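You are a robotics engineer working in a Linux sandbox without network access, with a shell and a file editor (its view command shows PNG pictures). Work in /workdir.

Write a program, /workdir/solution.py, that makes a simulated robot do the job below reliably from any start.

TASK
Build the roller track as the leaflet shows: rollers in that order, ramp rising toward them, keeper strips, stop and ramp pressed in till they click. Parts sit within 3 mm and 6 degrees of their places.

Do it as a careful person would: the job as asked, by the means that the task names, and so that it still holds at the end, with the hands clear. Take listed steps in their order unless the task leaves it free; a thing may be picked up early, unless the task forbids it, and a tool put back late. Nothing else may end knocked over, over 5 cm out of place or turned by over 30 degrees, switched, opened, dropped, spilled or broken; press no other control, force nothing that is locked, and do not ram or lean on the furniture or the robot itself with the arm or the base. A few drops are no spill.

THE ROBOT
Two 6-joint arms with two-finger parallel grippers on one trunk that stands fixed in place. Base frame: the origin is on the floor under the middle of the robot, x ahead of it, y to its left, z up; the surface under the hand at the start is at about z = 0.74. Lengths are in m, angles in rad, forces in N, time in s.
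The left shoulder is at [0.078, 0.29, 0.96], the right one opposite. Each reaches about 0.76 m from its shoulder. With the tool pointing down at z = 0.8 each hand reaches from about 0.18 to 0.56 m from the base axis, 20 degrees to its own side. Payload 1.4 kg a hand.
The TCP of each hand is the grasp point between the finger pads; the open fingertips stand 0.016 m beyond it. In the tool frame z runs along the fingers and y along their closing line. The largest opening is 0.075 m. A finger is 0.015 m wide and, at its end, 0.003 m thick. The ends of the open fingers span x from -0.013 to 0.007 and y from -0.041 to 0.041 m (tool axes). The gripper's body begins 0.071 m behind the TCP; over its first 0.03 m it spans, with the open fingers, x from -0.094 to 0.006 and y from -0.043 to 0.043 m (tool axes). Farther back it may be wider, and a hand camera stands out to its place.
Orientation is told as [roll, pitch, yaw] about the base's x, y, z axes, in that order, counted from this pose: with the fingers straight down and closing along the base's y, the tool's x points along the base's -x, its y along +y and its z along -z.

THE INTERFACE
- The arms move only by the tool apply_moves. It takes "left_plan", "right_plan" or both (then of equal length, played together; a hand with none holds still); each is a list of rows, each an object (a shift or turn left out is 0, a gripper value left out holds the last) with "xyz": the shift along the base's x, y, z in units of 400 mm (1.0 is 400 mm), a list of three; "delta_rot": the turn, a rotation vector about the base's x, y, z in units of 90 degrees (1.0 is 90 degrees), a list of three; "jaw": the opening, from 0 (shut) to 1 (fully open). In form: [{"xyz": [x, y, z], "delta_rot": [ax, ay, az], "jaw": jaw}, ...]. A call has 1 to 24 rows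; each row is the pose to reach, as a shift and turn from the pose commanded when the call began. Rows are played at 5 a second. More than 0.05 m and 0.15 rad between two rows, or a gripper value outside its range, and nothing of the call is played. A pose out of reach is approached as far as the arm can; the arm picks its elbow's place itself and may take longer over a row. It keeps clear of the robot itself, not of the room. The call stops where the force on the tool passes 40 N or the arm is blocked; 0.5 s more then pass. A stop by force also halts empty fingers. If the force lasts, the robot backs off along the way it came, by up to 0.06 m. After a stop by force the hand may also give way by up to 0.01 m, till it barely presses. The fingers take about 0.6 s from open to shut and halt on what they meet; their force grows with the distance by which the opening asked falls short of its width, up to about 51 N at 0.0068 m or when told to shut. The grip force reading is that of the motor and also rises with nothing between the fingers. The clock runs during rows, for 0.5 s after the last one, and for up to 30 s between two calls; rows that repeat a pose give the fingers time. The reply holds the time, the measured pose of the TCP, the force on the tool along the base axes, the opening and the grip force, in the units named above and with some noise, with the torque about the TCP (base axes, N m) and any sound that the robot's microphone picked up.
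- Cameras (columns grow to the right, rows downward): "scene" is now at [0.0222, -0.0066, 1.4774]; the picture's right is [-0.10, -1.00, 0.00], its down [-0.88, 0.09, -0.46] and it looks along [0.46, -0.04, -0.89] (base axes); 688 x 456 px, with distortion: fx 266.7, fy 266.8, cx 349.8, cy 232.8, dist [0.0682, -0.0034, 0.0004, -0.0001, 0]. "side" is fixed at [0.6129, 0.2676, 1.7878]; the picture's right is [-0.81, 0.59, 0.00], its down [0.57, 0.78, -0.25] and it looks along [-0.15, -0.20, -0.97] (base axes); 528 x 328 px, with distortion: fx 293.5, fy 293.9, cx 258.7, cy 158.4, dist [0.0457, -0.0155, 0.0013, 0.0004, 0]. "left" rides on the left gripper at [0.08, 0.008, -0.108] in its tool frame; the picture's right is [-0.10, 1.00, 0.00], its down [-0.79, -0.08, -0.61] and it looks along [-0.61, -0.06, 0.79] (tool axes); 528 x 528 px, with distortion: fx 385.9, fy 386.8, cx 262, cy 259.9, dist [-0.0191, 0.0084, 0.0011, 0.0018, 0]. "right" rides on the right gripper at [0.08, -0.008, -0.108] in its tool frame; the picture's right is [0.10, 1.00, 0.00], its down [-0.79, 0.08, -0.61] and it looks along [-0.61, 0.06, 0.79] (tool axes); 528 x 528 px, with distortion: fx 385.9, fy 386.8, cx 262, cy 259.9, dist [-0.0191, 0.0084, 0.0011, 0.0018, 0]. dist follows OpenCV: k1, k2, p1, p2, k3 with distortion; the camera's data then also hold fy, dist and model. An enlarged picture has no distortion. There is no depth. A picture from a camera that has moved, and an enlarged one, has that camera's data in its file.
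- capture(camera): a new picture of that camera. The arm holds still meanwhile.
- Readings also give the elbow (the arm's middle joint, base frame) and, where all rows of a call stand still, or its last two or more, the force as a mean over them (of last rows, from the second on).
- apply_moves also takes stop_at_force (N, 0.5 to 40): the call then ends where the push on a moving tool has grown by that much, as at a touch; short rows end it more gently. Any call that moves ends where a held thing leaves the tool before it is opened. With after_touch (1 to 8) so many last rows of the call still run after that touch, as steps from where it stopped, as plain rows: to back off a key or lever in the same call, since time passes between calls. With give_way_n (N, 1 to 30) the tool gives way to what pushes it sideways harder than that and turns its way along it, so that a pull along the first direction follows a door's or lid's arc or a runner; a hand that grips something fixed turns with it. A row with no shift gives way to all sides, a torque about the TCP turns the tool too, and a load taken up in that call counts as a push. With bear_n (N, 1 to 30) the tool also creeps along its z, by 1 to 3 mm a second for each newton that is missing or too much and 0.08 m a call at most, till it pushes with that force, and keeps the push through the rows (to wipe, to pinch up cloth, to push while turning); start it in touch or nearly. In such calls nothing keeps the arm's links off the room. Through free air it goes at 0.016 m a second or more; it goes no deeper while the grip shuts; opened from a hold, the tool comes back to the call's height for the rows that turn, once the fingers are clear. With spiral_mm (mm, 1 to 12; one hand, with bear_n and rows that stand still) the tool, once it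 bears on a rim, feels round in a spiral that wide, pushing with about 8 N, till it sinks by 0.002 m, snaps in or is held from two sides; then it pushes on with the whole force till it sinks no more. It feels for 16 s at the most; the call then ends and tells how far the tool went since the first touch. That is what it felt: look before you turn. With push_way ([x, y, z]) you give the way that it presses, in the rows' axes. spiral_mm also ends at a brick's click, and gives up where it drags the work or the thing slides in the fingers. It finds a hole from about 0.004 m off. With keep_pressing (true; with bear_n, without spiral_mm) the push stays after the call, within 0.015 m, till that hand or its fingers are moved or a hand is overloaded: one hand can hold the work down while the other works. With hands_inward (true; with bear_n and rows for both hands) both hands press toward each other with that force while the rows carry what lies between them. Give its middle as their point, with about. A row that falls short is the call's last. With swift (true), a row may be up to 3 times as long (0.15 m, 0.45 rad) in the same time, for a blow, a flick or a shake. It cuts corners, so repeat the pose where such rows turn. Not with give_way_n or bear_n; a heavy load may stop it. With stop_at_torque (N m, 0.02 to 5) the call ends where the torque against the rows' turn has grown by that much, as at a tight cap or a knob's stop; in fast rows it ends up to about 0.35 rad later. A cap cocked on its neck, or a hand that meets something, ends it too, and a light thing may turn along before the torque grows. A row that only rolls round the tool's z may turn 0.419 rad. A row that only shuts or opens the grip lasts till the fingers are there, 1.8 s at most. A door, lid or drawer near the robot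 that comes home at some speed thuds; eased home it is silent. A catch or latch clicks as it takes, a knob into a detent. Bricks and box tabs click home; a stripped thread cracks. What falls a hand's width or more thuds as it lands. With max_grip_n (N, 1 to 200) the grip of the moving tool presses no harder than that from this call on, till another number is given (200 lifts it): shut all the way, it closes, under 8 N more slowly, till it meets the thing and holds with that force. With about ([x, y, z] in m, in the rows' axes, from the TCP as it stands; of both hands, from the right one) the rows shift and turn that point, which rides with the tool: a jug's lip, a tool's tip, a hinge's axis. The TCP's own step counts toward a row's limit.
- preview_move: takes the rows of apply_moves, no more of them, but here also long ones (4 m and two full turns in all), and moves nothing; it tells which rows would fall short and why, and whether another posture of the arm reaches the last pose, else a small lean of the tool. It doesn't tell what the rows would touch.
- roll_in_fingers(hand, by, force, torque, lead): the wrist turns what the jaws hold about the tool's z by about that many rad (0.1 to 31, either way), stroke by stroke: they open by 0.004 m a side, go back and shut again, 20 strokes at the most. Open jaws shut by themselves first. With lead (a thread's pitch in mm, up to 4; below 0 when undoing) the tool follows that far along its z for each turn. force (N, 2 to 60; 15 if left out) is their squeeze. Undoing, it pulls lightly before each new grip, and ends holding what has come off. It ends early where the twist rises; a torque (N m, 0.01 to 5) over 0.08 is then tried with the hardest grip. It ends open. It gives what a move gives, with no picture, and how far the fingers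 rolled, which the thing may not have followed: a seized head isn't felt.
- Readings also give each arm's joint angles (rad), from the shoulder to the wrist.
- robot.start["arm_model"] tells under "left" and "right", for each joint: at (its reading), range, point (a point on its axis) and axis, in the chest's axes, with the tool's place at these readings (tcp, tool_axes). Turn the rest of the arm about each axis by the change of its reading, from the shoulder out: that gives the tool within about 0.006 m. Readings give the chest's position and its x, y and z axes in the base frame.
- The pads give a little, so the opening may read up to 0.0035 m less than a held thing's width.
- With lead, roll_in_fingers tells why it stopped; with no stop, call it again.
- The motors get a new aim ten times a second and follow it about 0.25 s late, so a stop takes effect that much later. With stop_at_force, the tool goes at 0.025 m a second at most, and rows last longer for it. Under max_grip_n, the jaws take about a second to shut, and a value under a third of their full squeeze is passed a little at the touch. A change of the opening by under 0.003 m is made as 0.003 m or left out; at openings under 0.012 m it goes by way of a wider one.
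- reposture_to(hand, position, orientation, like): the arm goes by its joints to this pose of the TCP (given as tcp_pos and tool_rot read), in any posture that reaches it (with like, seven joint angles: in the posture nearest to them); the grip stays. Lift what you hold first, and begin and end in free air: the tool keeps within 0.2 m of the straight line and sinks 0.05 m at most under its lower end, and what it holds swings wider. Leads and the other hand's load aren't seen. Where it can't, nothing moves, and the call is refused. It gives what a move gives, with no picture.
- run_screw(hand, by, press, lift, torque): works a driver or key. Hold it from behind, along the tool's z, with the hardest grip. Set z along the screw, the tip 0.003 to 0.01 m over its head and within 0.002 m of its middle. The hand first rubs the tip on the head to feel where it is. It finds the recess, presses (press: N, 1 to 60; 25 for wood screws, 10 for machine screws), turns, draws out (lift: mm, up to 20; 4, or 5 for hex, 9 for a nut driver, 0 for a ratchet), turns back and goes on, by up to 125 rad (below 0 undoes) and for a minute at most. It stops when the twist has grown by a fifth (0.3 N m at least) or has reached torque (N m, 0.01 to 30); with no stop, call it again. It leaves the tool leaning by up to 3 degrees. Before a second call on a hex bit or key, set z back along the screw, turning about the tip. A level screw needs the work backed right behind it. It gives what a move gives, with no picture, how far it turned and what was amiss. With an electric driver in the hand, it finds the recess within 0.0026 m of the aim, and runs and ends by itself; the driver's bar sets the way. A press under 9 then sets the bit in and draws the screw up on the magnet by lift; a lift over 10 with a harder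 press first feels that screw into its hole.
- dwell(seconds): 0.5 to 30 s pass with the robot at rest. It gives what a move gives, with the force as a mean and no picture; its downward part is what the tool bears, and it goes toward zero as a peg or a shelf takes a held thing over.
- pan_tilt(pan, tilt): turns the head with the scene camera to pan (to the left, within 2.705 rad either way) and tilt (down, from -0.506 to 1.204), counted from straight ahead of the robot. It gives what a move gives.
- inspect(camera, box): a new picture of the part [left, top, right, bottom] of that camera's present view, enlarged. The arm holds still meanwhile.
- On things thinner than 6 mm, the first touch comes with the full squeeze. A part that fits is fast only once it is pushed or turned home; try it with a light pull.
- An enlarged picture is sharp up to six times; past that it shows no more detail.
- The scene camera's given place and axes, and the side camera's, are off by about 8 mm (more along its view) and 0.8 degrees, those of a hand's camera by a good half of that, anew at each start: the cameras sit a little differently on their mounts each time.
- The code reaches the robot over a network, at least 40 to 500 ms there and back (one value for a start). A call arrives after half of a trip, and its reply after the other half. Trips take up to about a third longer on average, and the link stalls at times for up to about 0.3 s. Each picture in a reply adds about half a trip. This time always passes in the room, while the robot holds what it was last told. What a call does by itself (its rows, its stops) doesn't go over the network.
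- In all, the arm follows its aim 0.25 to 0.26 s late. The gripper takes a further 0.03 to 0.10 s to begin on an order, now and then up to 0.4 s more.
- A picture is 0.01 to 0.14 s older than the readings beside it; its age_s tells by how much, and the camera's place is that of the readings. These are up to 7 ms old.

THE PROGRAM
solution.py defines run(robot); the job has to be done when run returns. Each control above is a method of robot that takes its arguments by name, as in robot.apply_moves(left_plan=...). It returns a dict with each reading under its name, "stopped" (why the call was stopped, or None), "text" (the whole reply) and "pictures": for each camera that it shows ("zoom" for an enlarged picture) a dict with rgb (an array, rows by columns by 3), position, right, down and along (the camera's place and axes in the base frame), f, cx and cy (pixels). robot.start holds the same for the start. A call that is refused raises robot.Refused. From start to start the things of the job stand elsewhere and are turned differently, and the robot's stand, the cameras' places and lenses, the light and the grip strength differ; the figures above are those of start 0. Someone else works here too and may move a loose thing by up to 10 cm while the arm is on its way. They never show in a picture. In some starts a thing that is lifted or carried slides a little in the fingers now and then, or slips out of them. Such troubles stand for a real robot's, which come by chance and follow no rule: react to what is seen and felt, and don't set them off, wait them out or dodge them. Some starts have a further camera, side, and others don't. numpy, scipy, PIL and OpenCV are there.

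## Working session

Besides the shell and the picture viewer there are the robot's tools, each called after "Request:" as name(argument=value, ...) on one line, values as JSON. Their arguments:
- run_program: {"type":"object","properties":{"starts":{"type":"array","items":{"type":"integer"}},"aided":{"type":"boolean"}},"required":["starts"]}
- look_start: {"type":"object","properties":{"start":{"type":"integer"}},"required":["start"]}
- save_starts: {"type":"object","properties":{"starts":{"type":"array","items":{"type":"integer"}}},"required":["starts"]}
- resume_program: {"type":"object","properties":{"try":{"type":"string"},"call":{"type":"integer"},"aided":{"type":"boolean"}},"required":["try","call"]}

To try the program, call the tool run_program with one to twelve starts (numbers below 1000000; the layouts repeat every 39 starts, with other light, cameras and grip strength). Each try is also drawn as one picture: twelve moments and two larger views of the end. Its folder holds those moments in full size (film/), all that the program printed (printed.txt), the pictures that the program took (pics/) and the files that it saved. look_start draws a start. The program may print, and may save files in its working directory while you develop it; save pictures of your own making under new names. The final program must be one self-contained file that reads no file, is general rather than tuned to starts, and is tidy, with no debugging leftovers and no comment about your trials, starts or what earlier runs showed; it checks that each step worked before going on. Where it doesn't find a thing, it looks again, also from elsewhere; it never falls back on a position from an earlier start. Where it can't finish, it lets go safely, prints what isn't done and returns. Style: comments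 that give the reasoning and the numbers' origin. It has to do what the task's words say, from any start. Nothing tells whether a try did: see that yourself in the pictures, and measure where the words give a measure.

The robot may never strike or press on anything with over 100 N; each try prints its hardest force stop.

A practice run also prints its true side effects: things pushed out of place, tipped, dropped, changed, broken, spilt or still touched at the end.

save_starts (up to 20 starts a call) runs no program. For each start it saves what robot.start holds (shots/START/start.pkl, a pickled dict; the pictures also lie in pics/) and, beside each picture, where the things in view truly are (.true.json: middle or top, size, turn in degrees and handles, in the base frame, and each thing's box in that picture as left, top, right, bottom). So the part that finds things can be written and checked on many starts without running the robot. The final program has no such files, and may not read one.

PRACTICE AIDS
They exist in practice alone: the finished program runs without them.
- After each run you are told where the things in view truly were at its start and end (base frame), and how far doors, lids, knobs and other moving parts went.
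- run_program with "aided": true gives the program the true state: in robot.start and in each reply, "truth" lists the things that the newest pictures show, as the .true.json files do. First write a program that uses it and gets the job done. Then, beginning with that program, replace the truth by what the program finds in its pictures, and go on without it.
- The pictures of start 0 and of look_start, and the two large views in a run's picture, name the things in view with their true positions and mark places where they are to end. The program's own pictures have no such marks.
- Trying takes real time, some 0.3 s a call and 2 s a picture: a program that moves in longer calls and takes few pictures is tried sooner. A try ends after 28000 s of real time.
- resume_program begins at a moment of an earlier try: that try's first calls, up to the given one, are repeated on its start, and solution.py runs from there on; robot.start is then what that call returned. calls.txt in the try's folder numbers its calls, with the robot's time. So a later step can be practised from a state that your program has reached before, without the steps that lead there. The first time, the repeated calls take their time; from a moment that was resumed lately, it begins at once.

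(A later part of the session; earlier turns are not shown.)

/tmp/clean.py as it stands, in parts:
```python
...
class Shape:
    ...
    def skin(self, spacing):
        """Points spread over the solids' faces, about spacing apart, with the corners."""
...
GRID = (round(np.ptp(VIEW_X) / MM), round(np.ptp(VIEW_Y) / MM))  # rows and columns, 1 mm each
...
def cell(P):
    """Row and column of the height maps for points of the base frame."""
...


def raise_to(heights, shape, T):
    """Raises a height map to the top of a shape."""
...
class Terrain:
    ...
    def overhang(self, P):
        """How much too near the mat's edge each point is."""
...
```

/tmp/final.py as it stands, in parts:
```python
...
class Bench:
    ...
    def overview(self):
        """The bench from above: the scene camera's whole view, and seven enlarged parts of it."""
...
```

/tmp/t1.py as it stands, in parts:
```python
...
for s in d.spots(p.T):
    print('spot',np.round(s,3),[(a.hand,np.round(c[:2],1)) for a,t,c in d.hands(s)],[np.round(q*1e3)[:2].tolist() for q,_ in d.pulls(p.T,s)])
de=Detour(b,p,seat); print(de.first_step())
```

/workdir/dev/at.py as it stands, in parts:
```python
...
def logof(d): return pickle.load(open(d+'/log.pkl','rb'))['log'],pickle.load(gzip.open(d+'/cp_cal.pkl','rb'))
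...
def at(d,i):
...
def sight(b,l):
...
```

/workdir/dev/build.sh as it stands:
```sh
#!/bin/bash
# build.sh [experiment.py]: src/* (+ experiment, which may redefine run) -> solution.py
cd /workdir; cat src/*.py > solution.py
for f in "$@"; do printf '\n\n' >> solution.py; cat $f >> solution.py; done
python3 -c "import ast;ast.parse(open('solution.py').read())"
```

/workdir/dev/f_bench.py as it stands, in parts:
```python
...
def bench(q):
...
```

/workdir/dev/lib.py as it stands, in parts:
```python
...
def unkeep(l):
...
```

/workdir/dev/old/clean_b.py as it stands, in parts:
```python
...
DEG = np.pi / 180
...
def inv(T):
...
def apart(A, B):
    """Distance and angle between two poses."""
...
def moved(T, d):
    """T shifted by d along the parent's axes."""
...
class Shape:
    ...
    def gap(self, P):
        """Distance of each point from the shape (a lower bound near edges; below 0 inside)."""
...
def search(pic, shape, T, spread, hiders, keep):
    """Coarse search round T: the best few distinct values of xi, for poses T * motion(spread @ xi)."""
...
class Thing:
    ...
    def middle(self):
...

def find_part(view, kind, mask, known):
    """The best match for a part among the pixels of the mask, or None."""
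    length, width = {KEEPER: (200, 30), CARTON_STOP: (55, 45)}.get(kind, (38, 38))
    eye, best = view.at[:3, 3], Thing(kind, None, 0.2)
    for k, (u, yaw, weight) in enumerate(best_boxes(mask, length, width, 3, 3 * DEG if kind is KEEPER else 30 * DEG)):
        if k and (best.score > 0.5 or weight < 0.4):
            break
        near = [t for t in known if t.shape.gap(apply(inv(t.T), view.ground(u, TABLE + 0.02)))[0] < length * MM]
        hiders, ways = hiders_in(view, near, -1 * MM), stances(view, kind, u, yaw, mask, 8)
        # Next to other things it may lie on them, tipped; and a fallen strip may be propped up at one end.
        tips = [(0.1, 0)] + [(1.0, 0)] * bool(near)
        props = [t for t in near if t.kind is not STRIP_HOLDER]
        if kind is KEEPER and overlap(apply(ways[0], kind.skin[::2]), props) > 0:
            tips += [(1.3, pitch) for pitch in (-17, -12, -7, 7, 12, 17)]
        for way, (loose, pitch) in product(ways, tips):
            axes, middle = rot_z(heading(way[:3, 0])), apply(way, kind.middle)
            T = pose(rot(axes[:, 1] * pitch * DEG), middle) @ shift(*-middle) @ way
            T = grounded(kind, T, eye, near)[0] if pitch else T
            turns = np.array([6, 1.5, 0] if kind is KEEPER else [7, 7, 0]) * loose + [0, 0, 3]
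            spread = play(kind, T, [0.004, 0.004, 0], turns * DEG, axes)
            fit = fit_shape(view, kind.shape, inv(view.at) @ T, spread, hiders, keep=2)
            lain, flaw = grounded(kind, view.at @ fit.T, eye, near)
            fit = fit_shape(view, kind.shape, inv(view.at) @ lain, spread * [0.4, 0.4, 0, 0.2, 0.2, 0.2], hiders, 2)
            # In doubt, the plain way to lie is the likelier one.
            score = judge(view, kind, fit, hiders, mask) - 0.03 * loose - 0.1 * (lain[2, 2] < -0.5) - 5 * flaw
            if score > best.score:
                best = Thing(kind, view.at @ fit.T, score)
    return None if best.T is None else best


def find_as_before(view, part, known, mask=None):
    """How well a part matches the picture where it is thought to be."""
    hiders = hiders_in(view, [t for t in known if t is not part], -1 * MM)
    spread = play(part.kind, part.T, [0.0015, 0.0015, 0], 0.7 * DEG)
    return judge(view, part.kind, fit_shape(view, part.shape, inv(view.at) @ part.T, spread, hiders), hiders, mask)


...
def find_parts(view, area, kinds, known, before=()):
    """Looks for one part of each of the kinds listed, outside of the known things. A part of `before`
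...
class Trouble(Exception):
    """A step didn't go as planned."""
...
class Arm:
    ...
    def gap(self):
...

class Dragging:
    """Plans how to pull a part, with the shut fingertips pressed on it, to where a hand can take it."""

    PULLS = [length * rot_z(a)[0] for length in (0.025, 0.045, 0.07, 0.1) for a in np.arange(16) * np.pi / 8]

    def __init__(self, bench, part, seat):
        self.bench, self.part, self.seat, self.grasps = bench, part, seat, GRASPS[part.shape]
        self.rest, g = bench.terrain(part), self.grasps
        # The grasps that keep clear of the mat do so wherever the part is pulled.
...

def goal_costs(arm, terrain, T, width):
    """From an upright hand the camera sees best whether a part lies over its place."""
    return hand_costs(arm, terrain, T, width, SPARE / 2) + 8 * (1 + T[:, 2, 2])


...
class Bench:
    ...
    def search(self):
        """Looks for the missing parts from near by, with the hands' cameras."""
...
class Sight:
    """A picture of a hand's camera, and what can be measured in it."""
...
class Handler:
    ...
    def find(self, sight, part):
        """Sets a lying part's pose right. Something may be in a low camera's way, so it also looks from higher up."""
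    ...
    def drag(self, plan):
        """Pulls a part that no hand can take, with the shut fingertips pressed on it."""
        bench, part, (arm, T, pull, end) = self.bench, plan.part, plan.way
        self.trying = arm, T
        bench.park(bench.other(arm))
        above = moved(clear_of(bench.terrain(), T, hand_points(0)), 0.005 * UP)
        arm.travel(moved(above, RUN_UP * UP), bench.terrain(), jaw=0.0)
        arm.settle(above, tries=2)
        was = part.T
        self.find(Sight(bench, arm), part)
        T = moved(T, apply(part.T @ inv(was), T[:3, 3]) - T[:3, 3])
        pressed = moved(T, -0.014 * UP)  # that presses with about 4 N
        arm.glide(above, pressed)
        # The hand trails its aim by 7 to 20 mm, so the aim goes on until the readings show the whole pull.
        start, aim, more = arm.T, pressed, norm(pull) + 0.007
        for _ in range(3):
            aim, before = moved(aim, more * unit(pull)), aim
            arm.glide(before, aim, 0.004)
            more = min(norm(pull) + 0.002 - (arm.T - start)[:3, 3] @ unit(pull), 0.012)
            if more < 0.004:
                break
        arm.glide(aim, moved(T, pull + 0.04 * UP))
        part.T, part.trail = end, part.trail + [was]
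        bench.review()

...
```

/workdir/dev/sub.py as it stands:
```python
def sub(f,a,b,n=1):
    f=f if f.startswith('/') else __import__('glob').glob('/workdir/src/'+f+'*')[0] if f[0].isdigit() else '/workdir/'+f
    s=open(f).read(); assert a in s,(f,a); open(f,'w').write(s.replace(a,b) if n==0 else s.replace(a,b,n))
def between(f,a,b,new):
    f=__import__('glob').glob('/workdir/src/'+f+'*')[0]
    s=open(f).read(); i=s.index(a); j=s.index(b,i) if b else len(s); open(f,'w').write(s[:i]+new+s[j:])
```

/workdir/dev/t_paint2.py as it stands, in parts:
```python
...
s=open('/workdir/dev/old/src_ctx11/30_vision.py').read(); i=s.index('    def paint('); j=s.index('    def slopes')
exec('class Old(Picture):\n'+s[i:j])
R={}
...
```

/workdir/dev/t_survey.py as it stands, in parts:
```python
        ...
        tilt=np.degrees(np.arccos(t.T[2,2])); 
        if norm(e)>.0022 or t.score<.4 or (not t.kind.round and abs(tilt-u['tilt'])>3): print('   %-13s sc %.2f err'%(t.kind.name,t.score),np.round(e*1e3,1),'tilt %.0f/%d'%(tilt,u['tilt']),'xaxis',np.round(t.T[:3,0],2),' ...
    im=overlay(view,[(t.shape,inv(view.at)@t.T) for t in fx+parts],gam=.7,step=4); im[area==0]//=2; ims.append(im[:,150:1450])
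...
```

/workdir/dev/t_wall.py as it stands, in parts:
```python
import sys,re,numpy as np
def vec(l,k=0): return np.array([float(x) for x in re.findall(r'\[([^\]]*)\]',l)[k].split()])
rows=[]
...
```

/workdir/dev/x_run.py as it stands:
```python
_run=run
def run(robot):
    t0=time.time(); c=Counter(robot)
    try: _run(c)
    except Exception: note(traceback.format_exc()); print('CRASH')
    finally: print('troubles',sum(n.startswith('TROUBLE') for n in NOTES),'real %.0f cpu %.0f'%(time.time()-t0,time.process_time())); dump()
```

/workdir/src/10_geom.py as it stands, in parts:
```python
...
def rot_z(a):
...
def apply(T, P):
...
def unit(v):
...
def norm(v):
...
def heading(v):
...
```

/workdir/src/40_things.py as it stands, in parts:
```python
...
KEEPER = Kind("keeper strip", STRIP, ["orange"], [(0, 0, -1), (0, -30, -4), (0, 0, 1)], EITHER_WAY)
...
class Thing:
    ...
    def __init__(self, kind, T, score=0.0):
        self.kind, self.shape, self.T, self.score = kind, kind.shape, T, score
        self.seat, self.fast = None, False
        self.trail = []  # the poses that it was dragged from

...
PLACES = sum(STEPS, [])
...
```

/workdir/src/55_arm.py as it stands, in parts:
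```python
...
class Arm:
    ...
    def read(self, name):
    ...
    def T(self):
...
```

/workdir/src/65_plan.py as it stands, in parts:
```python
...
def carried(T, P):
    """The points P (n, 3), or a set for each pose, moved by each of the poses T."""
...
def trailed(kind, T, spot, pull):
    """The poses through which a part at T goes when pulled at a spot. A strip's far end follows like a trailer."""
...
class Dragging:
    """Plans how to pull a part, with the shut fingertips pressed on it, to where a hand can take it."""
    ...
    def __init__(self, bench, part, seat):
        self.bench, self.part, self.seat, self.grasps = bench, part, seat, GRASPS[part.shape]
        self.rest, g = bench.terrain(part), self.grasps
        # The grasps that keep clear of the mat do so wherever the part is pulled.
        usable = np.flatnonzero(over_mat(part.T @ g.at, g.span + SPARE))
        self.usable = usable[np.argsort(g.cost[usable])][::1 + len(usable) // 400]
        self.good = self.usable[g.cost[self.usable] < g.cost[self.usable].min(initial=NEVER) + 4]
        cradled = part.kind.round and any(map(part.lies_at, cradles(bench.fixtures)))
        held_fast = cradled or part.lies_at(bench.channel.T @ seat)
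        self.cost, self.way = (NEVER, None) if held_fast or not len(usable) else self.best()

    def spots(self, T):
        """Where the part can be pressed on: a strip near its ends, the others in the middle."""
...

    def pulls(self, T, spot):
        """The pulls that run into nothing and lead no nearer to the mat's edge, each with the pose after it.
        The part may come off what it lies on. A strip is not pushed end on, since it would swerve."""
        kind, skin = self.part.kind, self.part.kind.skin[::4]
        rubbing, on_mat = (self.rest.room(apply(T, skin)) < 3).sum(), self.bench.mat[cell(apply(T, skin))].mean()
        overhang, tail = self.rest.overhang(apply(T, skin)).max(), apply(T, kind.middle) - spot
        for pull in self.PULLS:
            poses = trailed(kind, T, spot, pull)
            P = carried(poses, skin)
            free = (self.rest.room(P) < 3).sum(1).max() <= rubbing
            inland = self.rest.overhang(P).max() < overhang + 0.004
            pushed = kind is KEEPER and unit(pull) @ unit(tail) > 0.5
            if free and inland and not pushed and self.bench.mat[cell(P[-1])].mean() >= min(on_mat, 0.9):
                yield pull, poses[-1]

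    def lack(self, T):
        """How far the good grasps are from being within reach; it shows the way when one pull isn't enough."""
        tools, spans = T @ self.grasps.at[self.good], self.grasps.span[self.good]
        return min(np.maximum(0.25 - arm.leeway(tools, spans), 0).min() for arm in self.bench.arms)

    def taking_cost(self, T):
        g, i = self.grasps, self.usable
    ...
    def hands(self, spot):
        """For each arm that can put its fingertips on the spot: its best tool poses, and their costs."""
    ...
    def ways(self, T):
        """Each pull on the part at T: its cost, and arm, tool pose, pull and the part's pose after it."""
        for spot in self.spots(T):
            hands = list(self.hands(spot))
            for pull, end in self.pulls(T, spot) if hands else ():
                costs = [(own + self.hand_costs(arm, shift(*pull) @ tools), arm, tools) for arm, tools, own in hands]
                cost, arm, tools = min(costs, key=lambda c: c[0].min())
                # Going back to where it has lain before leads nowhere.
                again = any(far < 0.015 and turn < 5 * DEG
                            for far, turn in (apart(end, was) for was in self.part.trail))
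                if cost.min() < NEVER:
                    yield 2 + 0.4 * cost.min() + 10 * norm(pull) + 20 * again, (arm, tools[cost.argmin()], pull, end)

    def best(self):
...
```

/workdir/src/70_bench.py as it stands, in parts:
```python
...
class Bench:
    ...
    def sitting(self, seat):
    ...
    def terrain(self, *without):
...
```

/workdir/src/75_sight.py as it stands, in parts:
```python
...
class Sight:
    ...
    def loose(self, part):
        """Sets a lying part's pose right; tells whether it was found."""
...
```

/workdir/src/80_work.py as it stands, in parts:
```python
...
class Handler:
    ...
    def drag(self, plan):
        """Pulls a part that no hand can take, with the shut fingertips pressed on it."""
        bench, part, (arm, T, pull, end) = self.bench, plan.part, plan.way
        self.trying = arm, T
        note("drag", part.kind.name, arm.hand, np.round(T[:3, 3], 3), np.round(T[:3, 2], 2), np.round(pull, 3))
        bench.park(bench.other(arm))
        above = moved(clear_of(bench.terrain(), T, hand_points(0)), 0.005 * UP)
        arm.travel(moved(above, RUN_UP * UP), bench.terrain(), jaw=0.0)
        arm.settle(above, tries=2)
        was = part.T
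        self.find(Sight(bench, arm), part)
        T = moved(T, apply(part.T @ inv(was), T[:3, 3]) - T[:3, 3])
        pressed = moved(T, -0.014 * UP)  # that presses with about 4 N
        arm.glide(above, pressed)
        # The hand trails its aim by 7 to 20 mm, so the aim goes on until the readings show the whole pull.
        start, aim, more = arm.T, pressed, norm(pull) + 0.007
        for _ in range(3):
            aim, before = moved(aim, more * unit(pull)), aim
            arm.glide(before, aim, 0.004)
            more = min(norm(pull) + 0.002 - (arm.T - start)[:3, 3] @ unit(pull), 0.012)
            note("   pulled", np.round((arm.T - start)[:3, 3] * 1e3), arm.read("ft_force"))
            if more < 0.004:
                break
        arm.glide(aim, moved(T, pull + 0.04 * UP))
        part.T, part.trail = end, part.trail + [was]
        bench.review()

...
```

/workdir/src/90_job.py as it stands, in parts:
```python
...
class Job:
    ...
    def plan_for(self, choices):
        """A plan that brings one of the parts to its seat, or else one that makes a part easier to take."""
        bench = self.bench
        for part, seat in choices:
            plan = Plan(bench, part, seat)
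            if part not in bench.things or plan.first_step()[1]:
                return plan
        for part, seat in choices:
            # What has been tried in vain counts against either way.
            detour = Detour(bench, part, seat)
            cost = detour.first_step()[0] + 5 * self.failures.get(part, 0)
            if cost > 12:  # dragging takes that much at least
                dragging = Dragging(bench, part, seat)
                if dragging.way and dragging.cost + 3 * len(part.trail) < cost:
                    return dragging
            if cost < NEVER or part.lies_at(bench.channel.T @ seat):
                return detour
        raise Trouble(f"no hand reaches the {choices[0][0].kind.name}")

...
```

```bash
cd /workdir; cat > /tmp/e.py <<'E'
exec(open('/workdir/dev/sub.py').read())
between('65','''        kind, skin = self.part.kind, self.part.kind.skin[::4]
''','''    def lack(self, T):''','''        kind, skin = self.part.kind, self.part.kind.skin[::4]
        start = apply(T, skin)
        rubbing, on_mat, tail = self.rubbing(start), self.bench.mat[cell(start)].mean(), start.mean(0) - spot
        for pull in self.PULLS:
            poses = trailed(kind, T, spot, pull)
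            P = carried(poses, skin)
            free = all((self.rubbing(points) <= rubbing).all() for points in P)
            inland = self.rest.overhang(P).max() < self.rest.overhang(start).max() + 0.004
            pushed = kind is KEEPER and unit(pull) @ unit(tail) > 0.5
            if free and inland and not pushed and self.bench.mat[cell(P[-1])].mean() >= min(on_mat, 0.9):
                yield pull, poses[-1]

    def rubbing(self, P):
        """How many of the points come within 2 mm of anything, and how many threes of them lie inside each thing."""
        room = self.rest.room(P)
        return np.r_[(room < 3).sum(), np.bincount(self.owners[cell(P[room < 1])], minlength=len(PLACES) + 5) // 3]

''')
sub('65','''        self.rest, g = bench.terrain(part), self.grasps
''','''        self.rest, self.owners, g = bench.terrain(part), np.zeros(GRID, np.uint8), self.grasps
        for k, thing in enumerate(t for t in bench.things if t is not part and t.seat is None):
            self.owners[raise_to(np.zeros(GRID, np.float32), thing.shape, thing.T) > 0] = k
''')
sub('80','''part.T, part.trail = end, part.trail + [was]''','''part.T, part.trail = end, part.trail + [was, end]''')
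sub('90','''dragging.cost + 3 * len(part.trail)''','''dragging.cost + 1.5 * len(part.trail)''')
sub('40','''# the poses that it was dragged from''','''# the poses that it was dragged from and toward''')
sub('65','''# Going back to where it has lain before leads nowhere.''','''# It leads nowhere to go back to where it has lain, or to repeat a pull that failed.''')
E
python3 /tmp/e.py; python3 /tmp/t5.py; python3 /tmp/t1.py | head -2
```

```text
90 [ 0.456 -0.145  0.748] [-0.1  -0.99 -0.04] direct 1000.0 detour 1000.0
    near channel 3.9
    near holder 1.3
    near keeper strip 7.3
  0.7s 5.5 [' drag depth 0 7 5.5']
   right [ 0.453 -0.23   0.763] [ 0.  0. -1.] [ 0.  -0.1  0. ] [ 0.472 -0.246  0.748] [-0.06 -1.   -0.04]
      near rack 2.5
      near holder 2.5
   then direct 9.3
92 [ 0.456 -0.15   0.745] [-0. -1. -0.] direct 1000.0 detour 1000.0
    near channel -1.2
    near holder 1.1
    near keeper strip 2.2
    near keeper strip 4.7
  0.6s 4.3 [' drag depth 0 4 4.3']
   right [ 0.461 -0.235  0.763] [ 0.  0. -1.] [ 0.   -0.07  0.  ] [ 0.475 -0.22   0.743] [-0. -1. -0.]
      near channel 3.8
      near holder 1.1
   then direct 8.4
100 [ 0.455 -0.114  0.743] [-0.1  -0.99 -0.01] direct 1000.0 detour 1000.0172908802577
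    near channel -0.5
    near holder 0.7
    near keeper strip 6.1
    near keeper strip 2.9
  0.6s 1000.0 [' drag depth 0 1 1000.0', ' drag depth 1 0 1000.0', ' drag depth 2 0 1000.0', ' drag depth 3 0 1000.0']
1.511023759841919 7.78103429142742 [' drag depth 0 7 31.7', ' drag depth 1 25 7.8']
right [ 0.215 -0.189  0.767] [-0.33 -0.07 -0.94] [-0.     0.025  0.   ] [ 0.223 -0.244  0.747] [-0.04 -1.   -0.01]
```

```bash
cd /workdir; cat > /tmp/e.py <<'E'
exec(open('/workdir/dev/sub.py').read())
sub('65','''        for pull in self.PULLS:
''','''        for pull in self.PULLS @ rot_z(heading(T[:3, 0])).T:
''')
E
python3 /tmp/e.py; python3 /tmp/t5.py; python3 /tmp/t1.py | head -2
```

```text
90 [ 0.456 -0.145  0.748] [-0.1  -0.99 -0.04] direct 1000.0 detour 1000.0
    near channel 3.9
    near holder 1.3
    near keeper strip 7.3
  1.4s 6.7 [' drag depth 0 3 1000.0', ' drag depth 1 8 6.7']
   right [ 0.453 -0.23   0.763] [ 0.  0. -1.] [ 0.007 -0.024  0.   ] [ 0.478 -0.17   0.748] [-0.05 -1.   -0.04]
      near holder -0.2
  0.6s 4.5 [' drag depth 0 6 4.5']
   right [ 0.46  -0.254  0.763] [ 0.  0. -1.] [-0.003 -0.07   0.   ] [ 0.475 -0.239  0.748] [-0.05 -1.   -0.04]
      near holder 1.3
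   then direct 8.7
92 [ 0.456 -0.15   0.745] [-0. -1. -0.] direct 1000.0 detour 1000.0
    near channel -1.2
    near holder 1.1
    near keeper strip 2.2
    near keeper strip 4.7
  0.5s 4.5 [' drag depth 0 4 4.5']
   right [ 0.461 -0.235  0.763] [ 0.  0. -1.] [-0.   -0.07  0.  ] [ 0.474 -0.22   0.743] [-0. -1. -0.]
      near channel 3.7
      near holder 1.2
   then direct 8.4
100 [ 0.455 -0.114  0.743] [-0.1  -0.99 -0.01] direct 1000.0 detour 1000.0172908802577
    near channel -0.5
    near holder 0.7
    near keeper strip 6.1
    near keeper strip 2.9
  0.3s 1000.0 [' drag depth 0 0 1000.0', ' drag depth 1 0 1000.0', ' drag depth 2 0 1000.0', ' drag depth 3 0 1000.0']
1.374800205230713 9.464194215416835 [' drag depth 0 6 31.6', ' drag depth 1 22 9.5']
right [ 0.209 -0.353  0.765] [-0.34 -0.03 -0.94] [-0.003 -0.07   0.   ] [ 0.22  -0.339  0.747] [-0.04 -1.   -0.01]
```

```bash
cd /workdir; cat > /tmp/e.py <<'E'
exec(open('/workdir/dev/sub.py').read())
between('65','''    def pulls(self, T, spot):
''','''    def lack(self, T):''','''    def rubbing(self, P):
        """How many of the points come within 2 mm of anything (these count less), and how many lie in each thing."""
        room = self.rest.room(P)
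        return np.r_[(room < 3).sum() / 6, np.bincount(self.owners[cell(P[room < 1])], minlength=len(PLACES) + 5)]

    def pulls(self, T, spot):
        """The pulls that lead no nearer to the mat's edge, each with the pose after it and with how much more the
        part rubs on things than it does now. A strip is not pushed end on, since it would swerve."""
        kind, skin = self.part.kind, self.part.kind.skin[::4]
        start = apply(T, skin)
        rubbing, on_mat, tail = self.rubbing(start), self.bench.mat[cell(start)].mean(), start.mean(0) - spot
        for pull in self.PULLS @ rot_z(heading(T[:3, 0])).T:
            poses = trailed(kind, T, spot, pull)
            P = carried(poses, skin)
            rub = max(np.maximum(self.rubbing(points) - rubbing, 0).sum() for points in P)
            inland = self.rest.overhang(P).max() < self.rest.overhang(start).max() + 0.004
            pushed = kind is KEEPER and unit(pull) @ unit(tail) > 0.5
            if rub < 12 and inland and not pushed and self.bench.mat[cell(P[-1])].mean() >= min(on_mat, 0.9):
                yield pull, poses[-1], rub

''')
sub('65','for pull, end in self.pulls(T, spot)','for pull, end, rub in self.pulls(T, spot)')
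sub('65','''                    yield 2 + 0.4 * cost.min() + 10 * norm(pull) + 20 * again, (arm, tools[cost.argmin()], pull, end)
''','''                    effort = 2 + 0.4 * cost.min() + 10 * norm(pull) + rub + 20 * again
                    yield effort, (arm, tools[cost.argmin()], pull, end)
''')
E
python3 /tmp/e.py; sed -i 's/for q,_ in d.pulls/for q,_,_ in d.pulls/' /tmp/t1.py; python3 /tmp/t5.py; python3 /tmp/t1.py | head -2
```

```text
90 [ 0.456 -0.145  0.748] [-0.1  -0.99 -0.04] direct 1000.0 detour 1000.0
    near channel 3.9
    near holder 1.3
    near keeper strip 7.3
  1.4s 5.3 [' drag depth 0 17 5.3']
   right [ 0.47  -0.061  0.77 ] [ 0.  0. -1.] [0.012 0.022 0.   ] [ 0.482 -0.125  0.748] [-0.14 -0.99 -0.04]
      near holder -0.3
   then direct 9.2
92 [ 0.456 -0.15   0.745] [-0. -1. -0.] direct 1000.0 detour 1000.0
    near channel -1.2
    near holder 1.1
    near keeper strip 2.2
    near keeper strip 4.7
  0.7s 4.5 [' drag depth 0 7 4.5']
   right [ 0.461 -0.235  0.763] [ 0.  0. -1.] [-0.   -0.07  0.  ] [ 0.474 -0.22   0.743] [-0. -1. -0.]
      near channel 3.7
      near holder 1.2
   then direct 8.4
100 [ 0.455 -0.114  0.743] [-0.1  -0.99 -0.01] direct 1000.0 detour 1000.0172908802577
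    near channel -0.5
    near holder 0.7
    near keeper strip 6.1
    near keeper strip 2.9
  0.7s 1000.0 [' drag depth 0 1 1000.0', ' drag depth 1 0 1000.0', ' drag depth 2 0 1000.0', ' drag depth 3 0 1000.0']
1.0242648124694824 6.6889215538311095 [' drag depth 0 24 6.7']
right [ 0.215 -0.189  0.767] [-0.33 -0.07 -0.94] [0.019 0.041 0.   ] [ 0.235 -0.229  0.747] [-0.12 -0.99 -0.01]
```

```bash
cd /workdir; cat > /tmp/t6.py <<'E'
exec(open('/workdir/dev/at.py').read())
d='/workdir/runs/053_start3014'
b,l=at(d,100)
p=[p for p in b.parts if p.kind is KEEPER and p.seat is None][0]
sight(b,l).loose(p)
seat=[s for k,s in PLACES if k is KEEPER and not b.sitting(s)][0]
dr=Dragging(b,p,seat); skin=KEEPER.skin[::4]; print(len(skin))
r0=dr.rubbing(apply(p.T,skin)); print(r0[:8])
for s in dr.spots(p.T):
    print('spot',np.round(s,3),[(a.hand,np.round(c[:2],1)) for a,t,c in dr.hands(s)])
    out=[]
    for pull in dr.PULLS @ rot_z(heading(p.T[:3,0])).T:
        P=carried(trailed(KEEPER,p.T,s,pull),skin)
        rub=max(np.maximum(dr.rubbing(q)-r0,0).sum() for q in P)
        if rub<25: out.append((np.round(pull*1e3)[:2].tolist(),round(rub)))
    print(out)
E
python3 /tmp/t6.py
```

```text
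702
[13.8333 28.      0.      0.      0.      0.      0.      0.    ]
spot [ 0.469 -0.03   0.746] [('left', array([0.1, 0.1])), ('right', array([0. , 0.1]))]
[([-2.0, -25.0], 19), ([2.0, 25.0], 6), ([12.0, 22.0], 21), ([7.0, -24.0], 16), ([4.0, 45.0], 20)]
spot [ 0.452 -0.199  0.745] [('left', array([1.5, 2.4])), ('right', array([0., 0.]))]
[([-2.0, -25.0], 19), ([2.0, 25.0], 6), ([7.0, -24.0], 22), ([4.0, 45.0], 20)]
```

```bash
cd /workdir; sed -i 's/if rub < 12 and inland/if rub < 40 and inland/; s/10 \* norm(pull) + rub + 20/10 * norm(pull) + 0.6 * rub + 20/' src/65_plan.py; python3 /tmp/t5.py; python3 /tmp/t1.py | head -2; grep -l "^drag" runs/04[5-9]*/notes.txt runs/05*/notes.txt | wc -l;  grep -c "^drag" runs/04[5-9]*/notes.txt runs/05*/notes.txt | grep -v ":0"
```

```text
90 [ 0.456 -0.145  0.748] [-0.1  -0.99 -0.04] direct 1000.0 detour 1000.0
    near channel 3.9
    near holder 1.3
    near keeper strip 7.3
  1.8s 4.9 [' drag depth 0 25 4.9']
   right [ 0.47  -0.061  0.77 ] [ 0.  0. -1.] [0.012 0.022 0.   ] [ 0.482 -0.125  0.748] [-0.14 -0.99 -0.04]
      near holder -0.3
   then direct 9.2
92 [ 0.456 -0.15   0.745] [-0. -1. -0.] direct 1000.0 detour 1000.0
    near channel -1.2
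    near holder 1.1
    near keeper strip 2.2
    near keeper strip 4.7
  1.3s 4.5 [' drag depth 0 16 4.5']
   right [ 0.461 -0.235  0.763] [ 0.  0. -1.] [-0.   -0.07  0.  ] [ 0.474 -0.22   0.743] [-0. -1. -0.]
      near channel 3.7
      near holder 1.2
   then direct 8.4
100 [ 0.455 -0.114  0.743] [-0.1  -0.99 -0.01] direct 1000.0 detour 1000.0172908802577
    near channel -0.5
    near holder 0.7
    near keeper strip 6.1
    near keeper strip 2.9
  3.8s 18.3 [' drag depth 0 11 18.3', ' drag depth 1 36 18.3']
   left [ 0.469 -0.029  0.763] [ 0.15 -0.31 -0.94] [0.012 0.022 0.   ] [ 0.481 -0.093  0.741] [-0.15 -0.99 -0.01]
      near channel 1.1
      near holder -1.9
      near holder -0.9
      near keeper strip 4.2
   then direct 9.8
1.3810253143310547 5.622254887164441 [' drag depth 0 33 5.6']
right [ 0.215 -0.189  0.767] [-0.33 -0.07 -0.94] [0.019 0.041 0.   ] [ 0.235 -0.229  0.747] [-0.12 -0.99 -0.01]
24
runs/045_start101/notes.txt:7
runs/045_start107/notes.txt:21
runs/045_start112/notes.txt:8
runs/045_start113/notes.txt:1
runs/045_start114/notes.txt:1
runs/045_start71/notes.txt:4
runs/045_start85/notes.txt:7
runs/045_start87/notes.txt:1
runs/045_start90/notes.txt:2
runs/049_start87/notes.txt:1
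runs/050_start119/notes.txt:1
runs/050_start123/notes.txt:3
runs/050_start127/notes.txt:1
runs/050_start128/notes.txt:1
runs/052_start2012/notes.txt:10
runs/052_start2021/notes.txt:12
runs/052_start2023/notes.txt:7
runs/052_start2024/notes.txt:1
runs/052_start2025/notes.txt:3
runs/052_start2035/notes.txt:4
runs/052_start2037/notes.txt:1
runs/053_start3011/notes.txt:1
runs/053_start3013/notes.txt:1
runs/053_start3014/notes.txt:20
```

```bash
cd /workdir; cat > dev/t_drags.py <<'E'
# old against new drag planner on recorded drags
exec(open('/workdir/dev/at.py').read())
import re,time,glob
s=open('/workdir/dev/old/clean_b.py').read(); exec(s[s.index('class Dragging'):s.index('def goal_costs')].replace('class Dragging','class Old'))
for d in sys.argv[1:]:
    lines=open(d+'/notes.txt').read().split('\n'); n=0
    for k,x in enumerate(lines):
        if x.startswith('drag '):
            i=int(next(re.search(r'#(\d+)',y) for y in lines[k:] if re.search(r'#(\d+) loose',y)).group(1))
            n+=1
            if n>6: break
            b,l=at(d,i); spot=np.array([float(v) for v in re.search(r'\[([^\]]*)\]',x).group(1).split()])
            p=min((p for p in b.parts if p.seat is None and p.kind.name in x),key=lambda p:p.shape.gap(apply(inv(p.T),spot[None]))[0])
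            seat=[s for kk,s in PLACES if kk is p.kind and not b.sitting(s)][0]
            out=[]
            for C in (Old,Dragging):
                t=time.time(); dr=C(b,p,seat)
                out.append('%5.1f %s (%.0fs)'%(dr.cost,dr.way and '%s %s %s'%(dr.way[0].hand[0],np.round(dr.way[1][:2,3]*1e3).astype(int),np.round(dr.way[2][:2]*1e3).astype(int)),time.time()-t))
            print(d[-8:],i,p.kind.name[:4],np.round(p.middle[:2]*1e3).astype(int),'|',' | '.join(out),flush=True)
E
(python3 dev/t_drags.py runs/045_start{101,112,113,114,71,85,87,90} runs/050_start{119,123} > /tmp/a.txt 2>&1 &
python3 dev/t_drags.py runs/050_start{127,128} runs/052_start{2012,2021,2023,2024,2025,2035,2037} runs/053_start3013 > /tmp/b.txt 2>&1; wait); cat /tmp/a.txt /tmp/b.txt
```

```text
start101 82 keep [691 -85] |  22.2 l [675   3] [ 23 -10] (5s) |  15.2 r [ 701 -171] [21 13] (4s)
start101 84 keep [697 -86] |  16.8 r [ 711 -169] [ 17 -42] (2s) |  13.4 r [ 711 -169] [20 14] (3s)
start101 86 keep [702 -91] |  19.4 l [678  -3] [23 10] (5s) |  16.0 r [ 718 -173] [20 15] (3s)
start101 88 keep [703 -91] |  16.2 r [ 719 -174] [ 18 -18] (3s) |  16.3 r [ 719 -169] [25 -4] (3s)
start101 104 keep [703 201] |  10.9 l [713 284] [-17  42] (5s) |  10.6 l [711 285] [26 97] (4s)
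start101 110 keep [702 227] |   8.0 l [666 151] [ 0 70] (2s) |  10.4 l [714 309] [21 67] (3s)
start112 87 keep [705  83] |   9.1 l [686   3] [38 92] (1s) |  11.2 l [698 169] [-33  94] (3s)
start112 89 keep [739 144] |   7.7 l [728 231] [-65  27] (1s) |   7.2 l [728 231] [-70   2] (1s)
start112 104 keep [ 736 -205] |  13.8 r [ 746 -289] [-49  49] (1s) |  11.1 r [ 746 -289] [-60 -36] (1s)
start112 106 keep [ 705 -178] |  11.4 r [697 -96] [ 38 -92] (1s) |  13.4 r [695 -91] [ 66 -22] (1s)
start112 108 keep [ 708 -185] |  11.6 r [ 701 -103] [ 38 -92] (1s) |  13.2 r [ 711 -269] [-23 -66] (1s)
start112 110 keep [ 710 -192] |  11.7 r [ 705 -109] [ 38 -92] (1s) |  12.1 r [ 713 -276] [-23 -66] (1s)
start113 85 keep [ 634 -329] |   7.3 r [ 620 -241] [   0 -100] (1s) |   9.4 r [ 629 -413] [40 20] (1s)
start114 105 keep [ 747 -194] |  12.9 r [ 749 -279] [-49  49] (1s) |  12.3 r [ 749 -279] [-63 -31] (1s)
_start71 74 keep [707 119] |  13.5 l [715 204] [-49  49] (0s) |  11.4 l [715 204] [-60  36] (1s)
_start71 76 keep [ 712 -226] |   7.9 r [ 714 -145] [ 38 -92] (1s) |  10.2 r [ 683 -309] [-56 -83] (1s)
_start71 78 keep [ 749 -311] |   6.4 r [ 713 -391] [-92  38] (1s) |   5.5 r [ 713 -391] [-96  27] (1s)
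_start71 89 keep [673 163] |  10.2 l [669 248] [-17  42] (1s) |  11.5 l [673  82] [23 11] (1s)
_start85 78 keep [698  85] |  21.5 r [676  -3] [-10  23] (5s) |  19.2 l [712 169] [14 20] (3s)
_start85 80 keep [689 106] |  17.0 l [708 187] [-32  32] (4s) |  18.1 l [663  26] [-45  -5] (3s)
_start85 82 keep [673 133] |  12.4 l [663  53] [38 92] (1s) |  19.8 l [676 220] [ 40 -21] (3s)
_start85 84 keep [688 197] |  13.6 l [689 281] [-25   0] (3s) |  14.3 l [689 281] [-25   1] (3s)
_start85 86 keep [679 197] |  12.0 l [677 116] [49 49] (1s) |  14.0 l [677 116] [41 18] (3s)
_start85 88 keep [689 208] |  11.4 l [694 127] [27 65] (1s) |  12.1 l [680 296] [-19  16] (1s)
_start87 104 keep [ 712 -383] |   9.9 r [ 700 -298] [-18 -18] (1s) |  10.2 r [ 700 -298] [-20  15] (1s)
_start90 135 stop [703 -11] |  12.2 r [694 -15] [   0 -100] (0s) |  10.7 r [694 -15] [ 23 -97] (2s)
_start90 137 stop [700 -98] |   7.2 r [ 692 -101] [ 17 -42] (0s) |   7.3 r [ 692 -101] [ 21 -40] (0s)
start119 82 keep [ 666 -249] |   4.6 r [ 660 -331] [-45   0] (1s) |   4.6 r [ 660 -331] [-45  -2] (1s)
start123 81 keep [ 616 -240] |   6.9 r [ 598 -157] [ 71 -71] (1s) |   6.6 r [ 616 -320] [-45 -54] (1s)
start123 83 keep [ 686 -299] |   4.4 r [ 674 -215] [-100    0] (1s) |   4.4 r [ 674 -215] [-100    1] (1s)
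start123 85 keep [ 665 -293] |   4.2 r [ 639 -211] [-42 -17] (1s) |   3.6 r [ 639 -211] [-68  15] (1s)
start127 80 keep [ 651 -166] |   4.0 r [ 643 -255] [-27 -65] (1s) |   4.0 r [ 643 -255] [-27 -64] (1s)
start128 85 keep [ 452 -153] |   2.4 r [468 -70] [ 23 -10] (2s) |   2.6 r [ 448 -238] [ 16 -20] (2s)
tart2012 80 keep [686 -67] |  12.2 r [ 697 -151] [32 32] (2s) |  12.9 r [ 697 -147] [38 24] (3s)
tart2012 82 keep [686 219] |   8.7 l [653 141] [71 71] (3s) |  13.7 l [695 303] [-52  85] (5s)
tart2012 84 keep [744 277] |   6.6 l [731 192] [-92  38] (1s) |   9.5 l [729 360] [-64 -27] (1s)
tart2012 86 keep [714 261] |   7.1 l [681 337] [-23 -10] (1s) |   6.8 l [681 337] [-62  78] (1s)
tart2012 88 keep [714 345] |   4.2 l [675 422] [-92  38] (1s) |   4.0 l [675 422] [-90  44] (1s)
tart2012 98 keep [691 -64] |  17.1 r [ 705 -149] [ 27 -65] (2s) |  22.6 l [671  23] [13 69] (4s)
tart2021 84 keep [ 712 -223] |   6.5 r [ 713 -142] [ 38 -92] (1s) |  10.1 r [ 683 -306] [-56 -83] (1s)
tart2021 86 keep [ 744 -303] |   5.9 r [ 709 -382] [-70   0] (1s) |   5.8 r [ 709 -382] [-68  18] (1s)
tart2021 88 keep [ 740 -304] |   5.6 r [ 702 -382] [-70   0] (1s) |   5.9 r [ 702 -382] [-67  21] (1s)
tart2021 90 keep [704 122] |  13.6 l [712 206] [-49  49] (0s) |  11.1 l [712 206] [-60  36] (1s)
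tart2021 92 keep [677 157] |  11.2 l [676  76] [27 65] (1s) |  11.4 l [676 242] [-18  17] (1s)
tart2021 94 keep [688 190] |  10.2 l [681 276] [-38  92] (1s) |  10.1 l [681 276] [-45  89] (1s)
tart2023 90 keep [ 723 -228] |  12.0 r [ 731 -311] [-49  49] (1s) |  11.1 r [ 731 -311] [-61 -35] (1s)
tart2023 92 keep [ 692 -204] |  10.7 r [ 688 -121] [ 38 -92] (1s) |  12.5 r [ 696 -288] [-16 -42] (1s)
tart2023 94 keep [ 695 -211] |  10.7 r [ 692 -129] [ 38 -92] (1s) |  12.2 r [ 697 -296] [-17 -42] (1s)
tart2023 96 keep [ 701 -235] |  10.9 r [ 700 -153] [ 38 -92] (1s) |  10.7 r [ 699 -322] [-40 -92] (1s)
tart2023 98 keep [ 716 -279] |  10.0 r [ 704 -363] [-45   0] (1s) |   9.9 r [ 704 -363] [-43 -12] (1s)
tart2023 108 keep [697  60] |   9.9 l [675 -20] [38 92] (2s) |  11.8 l [689 148] [ 22 -11] (3s)
tart2024 90 keep [ 616 -329] |   8.8 r [ 614 -414] [   0 -100] (4s) |  12.6 r [ 612 -412] [40 20] (1s)
tart2025 95 keep [ 743 -187] |  12.5 r [ 746 -271] [-49  49] (1s) |  13.2 r [ 734 -103] [-63 -31] (1s)
tart2025 97 keep [ 712 -160] |  11.8 r [713 -73] [ 32 -32] (1s) |  11.0 r [ 706 -245] [-19 -16] (1s)
tart2025 99 keep [ 714 -161] |  11.3 r [ 705 -248] [-18 -18] (1s) |  11.3 r [ 705 -248] [-19 -16] (1s)
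tart2035 76 keep [704  81] |  18.6 r [683  -8] [  0 -70] (2s) |  19.2 l [719 165] [14 20] (3s)
tart2035 78 keep [706  62] |  17.5 r [686 -27] [  0 -70] (2s) |  21.6 r [686 -26] [-83  56] (3s)
tart2035 80 keep [706  41] |  16.4 l [721 130] [  0 -45] (2s) |  18.6 l [719 127] [-44  -9] (2s)
tart2035 91 keep [ 691 -297] |   3.8 r [ 662 -376] [-65 -27] (1s) |   3.8 r [ 662 -376] [-85 -53] (1s)
tart2037 87 keep [ 706 -376] |   9.8 r [ 694 -291] [-18 -18] (1s) |   9.8 r [ 694 -291] [-20  15] (1s)
tart3013 80 keep [ 640 -172] |   3.9 r [ 632 -261] [-32 -32] (1s) |   3.8 r [ 632 -261] [-32 -31] (1s)
```

```bash
cd /workdir; cat > /tmp/e.py <<'E'
exec(open('/workdir/dev/sub.py').read())
between('65','''    def rubbing(self, P):
''','''    def lack(self, T):''','''    def rubbing(self, P):
        """How many of the points come within 2 mm of anything, and how many lie inside each thing."""
        room = self.rest.room(P)
        return np.r_[(room < 3).sum(), np.bincount(self.owners[cell(P[room < 1])], minlength=len(PLACES) + 5)]

    def pulls(self, T, spot):
        """The pulls that lead no nearer to the mat's edge; each with the pose after it, and with a cost if the
        part rubs more than now. Near that edge a strip is not pushed end on, since it may swerve."""
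        kind, skin, overhang = self.part.kind, self.part.kind.skin[::4], self.rest.overhang
        start = apply(T, skin)
        rubbing, on_mat, tail = self.rubbing(start), self.bench.mat[cell(start)].mean(), start.mean(0) - spot
        lengthwise = [length * unit(T[:3, 0] * [1, 1, 0]) for length in (0.05, -0.05, 0.1, -0.1) if kind is KEEPER]
        for pull in self.PULLS + lengthwise:
            poses = trailed(kind, T, spot, pull)
            P = carried(poses, skin)
            near, *inside = np.maximum([self.rubbing(points) - rubbing for points in P], 0).max(0)
            rub = 12 * (near > 0) + near / 10 + 0.6 * sum(inside)
            risky = kind is KEEPER and unit(pull) @ unit(tail) > 0.5 and overhang(start - 0.05 * X).any()
            risky |= overhang(P).max() > overhang(start).max() + 0.004
            if rub < 40 and not risky and self.bench.mat[cell(P[-1])].mean() >= min(on_mat, 0.9):
                yield pull, poses[-1], rub

''')
sub('65','10 * norm(pull) + 0.6 * rub + 20','10 * norm(pull) + rub + 20')
E
python3 /tmp/e.py; python3 /tmp/t5.py; python3 /tmp/t1.py | head -2
(python3 dev/t_drags.py runs/045_start{101,112,113,114,71,85,87,90} runs/050_start{119,123} > /tmp/a.txt 2>&1 &
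python3 dev/t_drags.py runs/050_start{127,128} runs/052_start{2012,2021,2023,2024,2025,2035,2037} runs/053_start3013 > /tmp/b.txt 2>&1; wait); cat /tmp/a.txt /tmp/b.txt | awk -F'|' '{a=$2;b=$3; sub(/\(.*/,"",a); sub(/\(.*/,"",b); if(a!=b) print; else n++} END{print n" same"}'
```

```text
90 [ 0.456 -0.145  0.748] [-0.1  -0.99 -0.04] direct 1000.0 detour 1000.0
    near channel 3.9
    near holder 1.3
    near keeper strip 7.3
  2.3s 5.5 [' drag depth 0 49 5.5']
   right [ 0.453 -0.23   0.763] [ 0.  0. -1.] [ 0.  -0.1  0. ] [ 0.472 -0.246  0.748] [-0.06 -1.   -0.04]
      near rack 2.5
      near holder 2.5
   then direct 9.3
92 [ 0.456 -0.15   0.745] [-0. -1. -0.] direct 1000.0 detour 1000.0
    near channel -1.2
    near holder 1.1
    near keeper strip 2.2
    near keeper strip 4.7
  2.1s 4.3 [' drag depth 0 34 4.3']
   right [ 0.461 -0.235  0.763] [ 0.  0. -1.] [ 0.   -0.07  0.  ] [ 0.475 -0.22   0.743] [-0. -1. -0.]
      near channel 3.8
      near holder 1.1
   then direct 8.4
100 [ 0.455 -0.114  0.743] [-0.1  -0.99 -0.01] direct 1000.0 detour 1000.0172908802577
    near channel -0.5
    near holder 0.7
    near keeper strip 6.1
    near keeper strip 2.9
  5.2s 13.3 [' drag depth 0 24 14.2', ' drag depth 1 68 13.3']
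   right [ 0.451 -0.199  0.761] [ 0.  0. -1.] [ 0.    -0.025  0.   ] [ 0.472 -0.14   0.741] [-0.09 -1.   -0.01]
      near channel 1.2
      near holder -0.2
      near keeper strip 4.6
  1.9s 9.9 [' drag depth 0 27 9.9']
   right [ 0.451 -0.224  0.761] [ 0.  0. -1.] [ 0.  -0.1  0. ] [ 0.47  -0.24   0.741] [-0.06 -1.   -0.01]
      near holder 0.2
   then direct 11.2
5.016667127609253 8.027399295436833 [' drag depth 0 38 17.7', ' drag depth 1 156 8.0']
right [ 0.209 -0.353  0.765] [-0.34 -0.03 -0.94] [ 0.   -0.07  0.  ] [ 0.222 -0.339  0.747] [-0.03 -1.   -0.01]
start101 82 keep [691 -85] |  22.2 l [675   3] [ 23 -10] (5s) |  20.6 l [675   3] [ 23 -10] (8s)
start101 86 keep [702 -91] |  19.4 l [678  -3] [23 10] (5s) |  20.1 l [678  -3] [23 10] (8s)
start101 104 keep [703 201] |  10.9 l [713 284] [-17  42] (6s) |  20.9 l [713 285] [  0 100] (6s)
start101 110 keep [702 227] |   8.0 l [666 151] [ 0 70] (2s) |  11.3 l [717 310] [-10  23] (4s)
_start71 89 keep [673 163] |  10.2 l [669 248] [-17  42] (1s) |  11.0 l [673  77] [27 65] (1s)
start128 85 keep [ 452 -153] |   2.4 r [468 -70] [ 23 -10] (2s) |   2.4 r [ 448 -239] [ 18 -18] (3s)
tart2012 84 keep [744 277] |   6.6 l [731 192] [-92  38] (1s) |   7.6 l [729 360] [-71 -71] (1s)
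54 same
```

```bash
cd /workdir; cat > /tmp/e.py <<'E'
exec(open('/workdir/dev/sub.py').read())
sub('65','''enumerate(t for t in bench.things if t is not part and t.seat is None):''','''enumerate([t for t in bench.things if t is not part and t.seat is None], 1):''')
sub('65','''        room = self.rest.room(P)
        return np.r_[(room < 3).sum(), np.bincount(self.owners[cell(P[room < 1])], minlength=len(PLACES) + 5)]
''','''        room = self.rest.room(P)
        return np.r_[(room < 3).sum(), np.bincount(self.owners[cell(P[room < 1])], minlength=len(PLACES) + 6)[1:]]
''')
sub('80','''        self.find(Sight(bench, arm), part)
        T = moved(T, apply(part.T @ inv(was)''','''        self.find(Sight(bench, arm), part)
        if apart(was, part.T)[1] > 25 * DEG:
            raise Trouble(f"the {part.kind.name} lies otherwise than it seemed")
        T = moved(T, apply(part.T @ inv(was)''')
E
python3 /tmp/e.py; python3 dev/t_drags.py runs/045_start101 runs/045_start71 | cut -c1-150
cat > dev/t_strips_reg.py <<'E'
# strips found in kept overviews, old against new search
exec(open('/workdir/dev/at.py').read())
s=open('/workdir/dev/old/clean_b.py').read(); new=find_part
exec(s[s.index('def find_part('):s.index('def find_as_before')]); old=find_part
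for d in sys.argv[1:]:
    L,S=logof(d); views=[i for i,l in enumerate(L) if l['tag']=='view' and 'state' in l]; last=None; n=0
    for i in views:
        b,l=at(d,i); loose=[p for p in b.parts if p.kind is KEEPER and p.seat is None and p in b.things]
        key=np.round([p.middle for p in loose],2).tolist(),len(b.seated)>7
        if not loose or key==last or n>4: continue
        last=key; n+=1; v=unkeep(l); res=[]
        for find_part in (old,new): res.append(find_parts(v,b.area,[KEEPER]*len(loose),b.fixtures+b.seated))
        if len(res[0])!=len(res[1]): print(d,i,'counts',len(res[0]),len(res[1]))
        for p in res[0]:
            q=min(res[1],key=lambda q:norm(q.middle-p.middle)); turn=min(apart(p.T,q.T@t)[1] for t in KEEPER.twins)/DEG
            if norm(q.middle-p.middle)>0.002 or turn>4:
                t=min((t for t in l['truth'] if 'keeper' in t['name']),key=lambda t:norm(p.middle-t['centre']))
                print(d[-8:],i,'old %.2f'%p.score,np.round((p.middle-t['centre'])*1e3),'tilt %.0f'%(np.arccos(p.T[2,2])/DEG),'new %.2f'%q.score,np.round((q.middle-t['centre'])*1e3),'tilt %.0f'%(np.arccos(q.T[2,2])/DEG),'true',t['tilt'],flush=True)
    print(d[-8:],n,'views',flush=True)
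E
(timeout 500 python3 dev/t_strips_reg.py runs/053_start* runs/050_start12* > /tmp/a.txt 2>&1 &
timeout 500 python3 dev/t_strips_reg.py runs/052_start* runs/038_start1* > /tmp/b.txt 2>&1; wait); grep -v views /tmp/a.txt /tmp/b.txt | cut -c1-200; grep -c views /tmp/a.txt /tmp/b.txt
```

```text
start101 82 keep [691 -85] |  22.2 l [675   3] [ 23 -10] (5s) |  20.6 l [675   3] [ 23 -10] (8s)
start101 84 keep [697 -86] |  16.8 r [ 711 -169] [ 17 -42] (2s) |  16.8 r [ 711 -169] [ 17 -42] (4s)
start101 86 keep [702 -91] |  19.4 l [678  -3] [23 10] (5s) |  20.1 l [678  -3] [23 10] (9s)
start101 88 keep [703 -91] |  16.2 r [ 719 -174] [ 18 -18] (3s) |  16.2 r [ 719 -174] [ 18 -18] (7s)
start101 104 keep [703 201] |  10.9 l [713 284] [-17  42] (5s) |  20.9 l [713 285] [  0 100] (6s)
start101 110 keep [702 227] |   8.0 l [666 151] [ 0 70] (3s) |   9.4 l [666 151] [ 0 70] (5s)
_start71 74 keep [707 119] |  13.5 l [715 204] [-49  49] (1s) |  13.5 l [715 204] [-49  49] (1s)
_start71 76 keep [ 712 -226] |   7.9 r [ 714 -145] [ 38 -92] (1s) |   7.9 r [ 714 -145] [ 38 -92] (1s)
_start71 78 keep [ 749 -311] |   6.4 r [ 713 -391] [-92  38] (1s) |   6.4 r [ 713 -391] [-92  38] (1s)
_start71 89 keep [673 163] |  10.2 l [669 248] [-17  42] (1s) |  11.0 l [673  77] [27 65] (1s)
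/tmp/a.txt:tart3014 93 old 0.58 [-6. -1. 14.] tilt 0 new 0.88 [3. 0. 0.] tilt 82 true 82
/tmp/b.txt:_start16 87 old 0.50 [-4. -6.  5.] tilt 65 new 0.53 [-9. -8.  4.] tilt 68 true 66
/tmp/a.txt:17
/tmp/b.txt:15
```

```bash
cd /workdir
python3 dev/final.py dev/old/clean_c.py; dev/build.sh dev/dbg.py dev/x_run.py
```

```text
UNUSED _
UNUSED local next_stop arm
3143 lines; 0 over 120, longest 120
```

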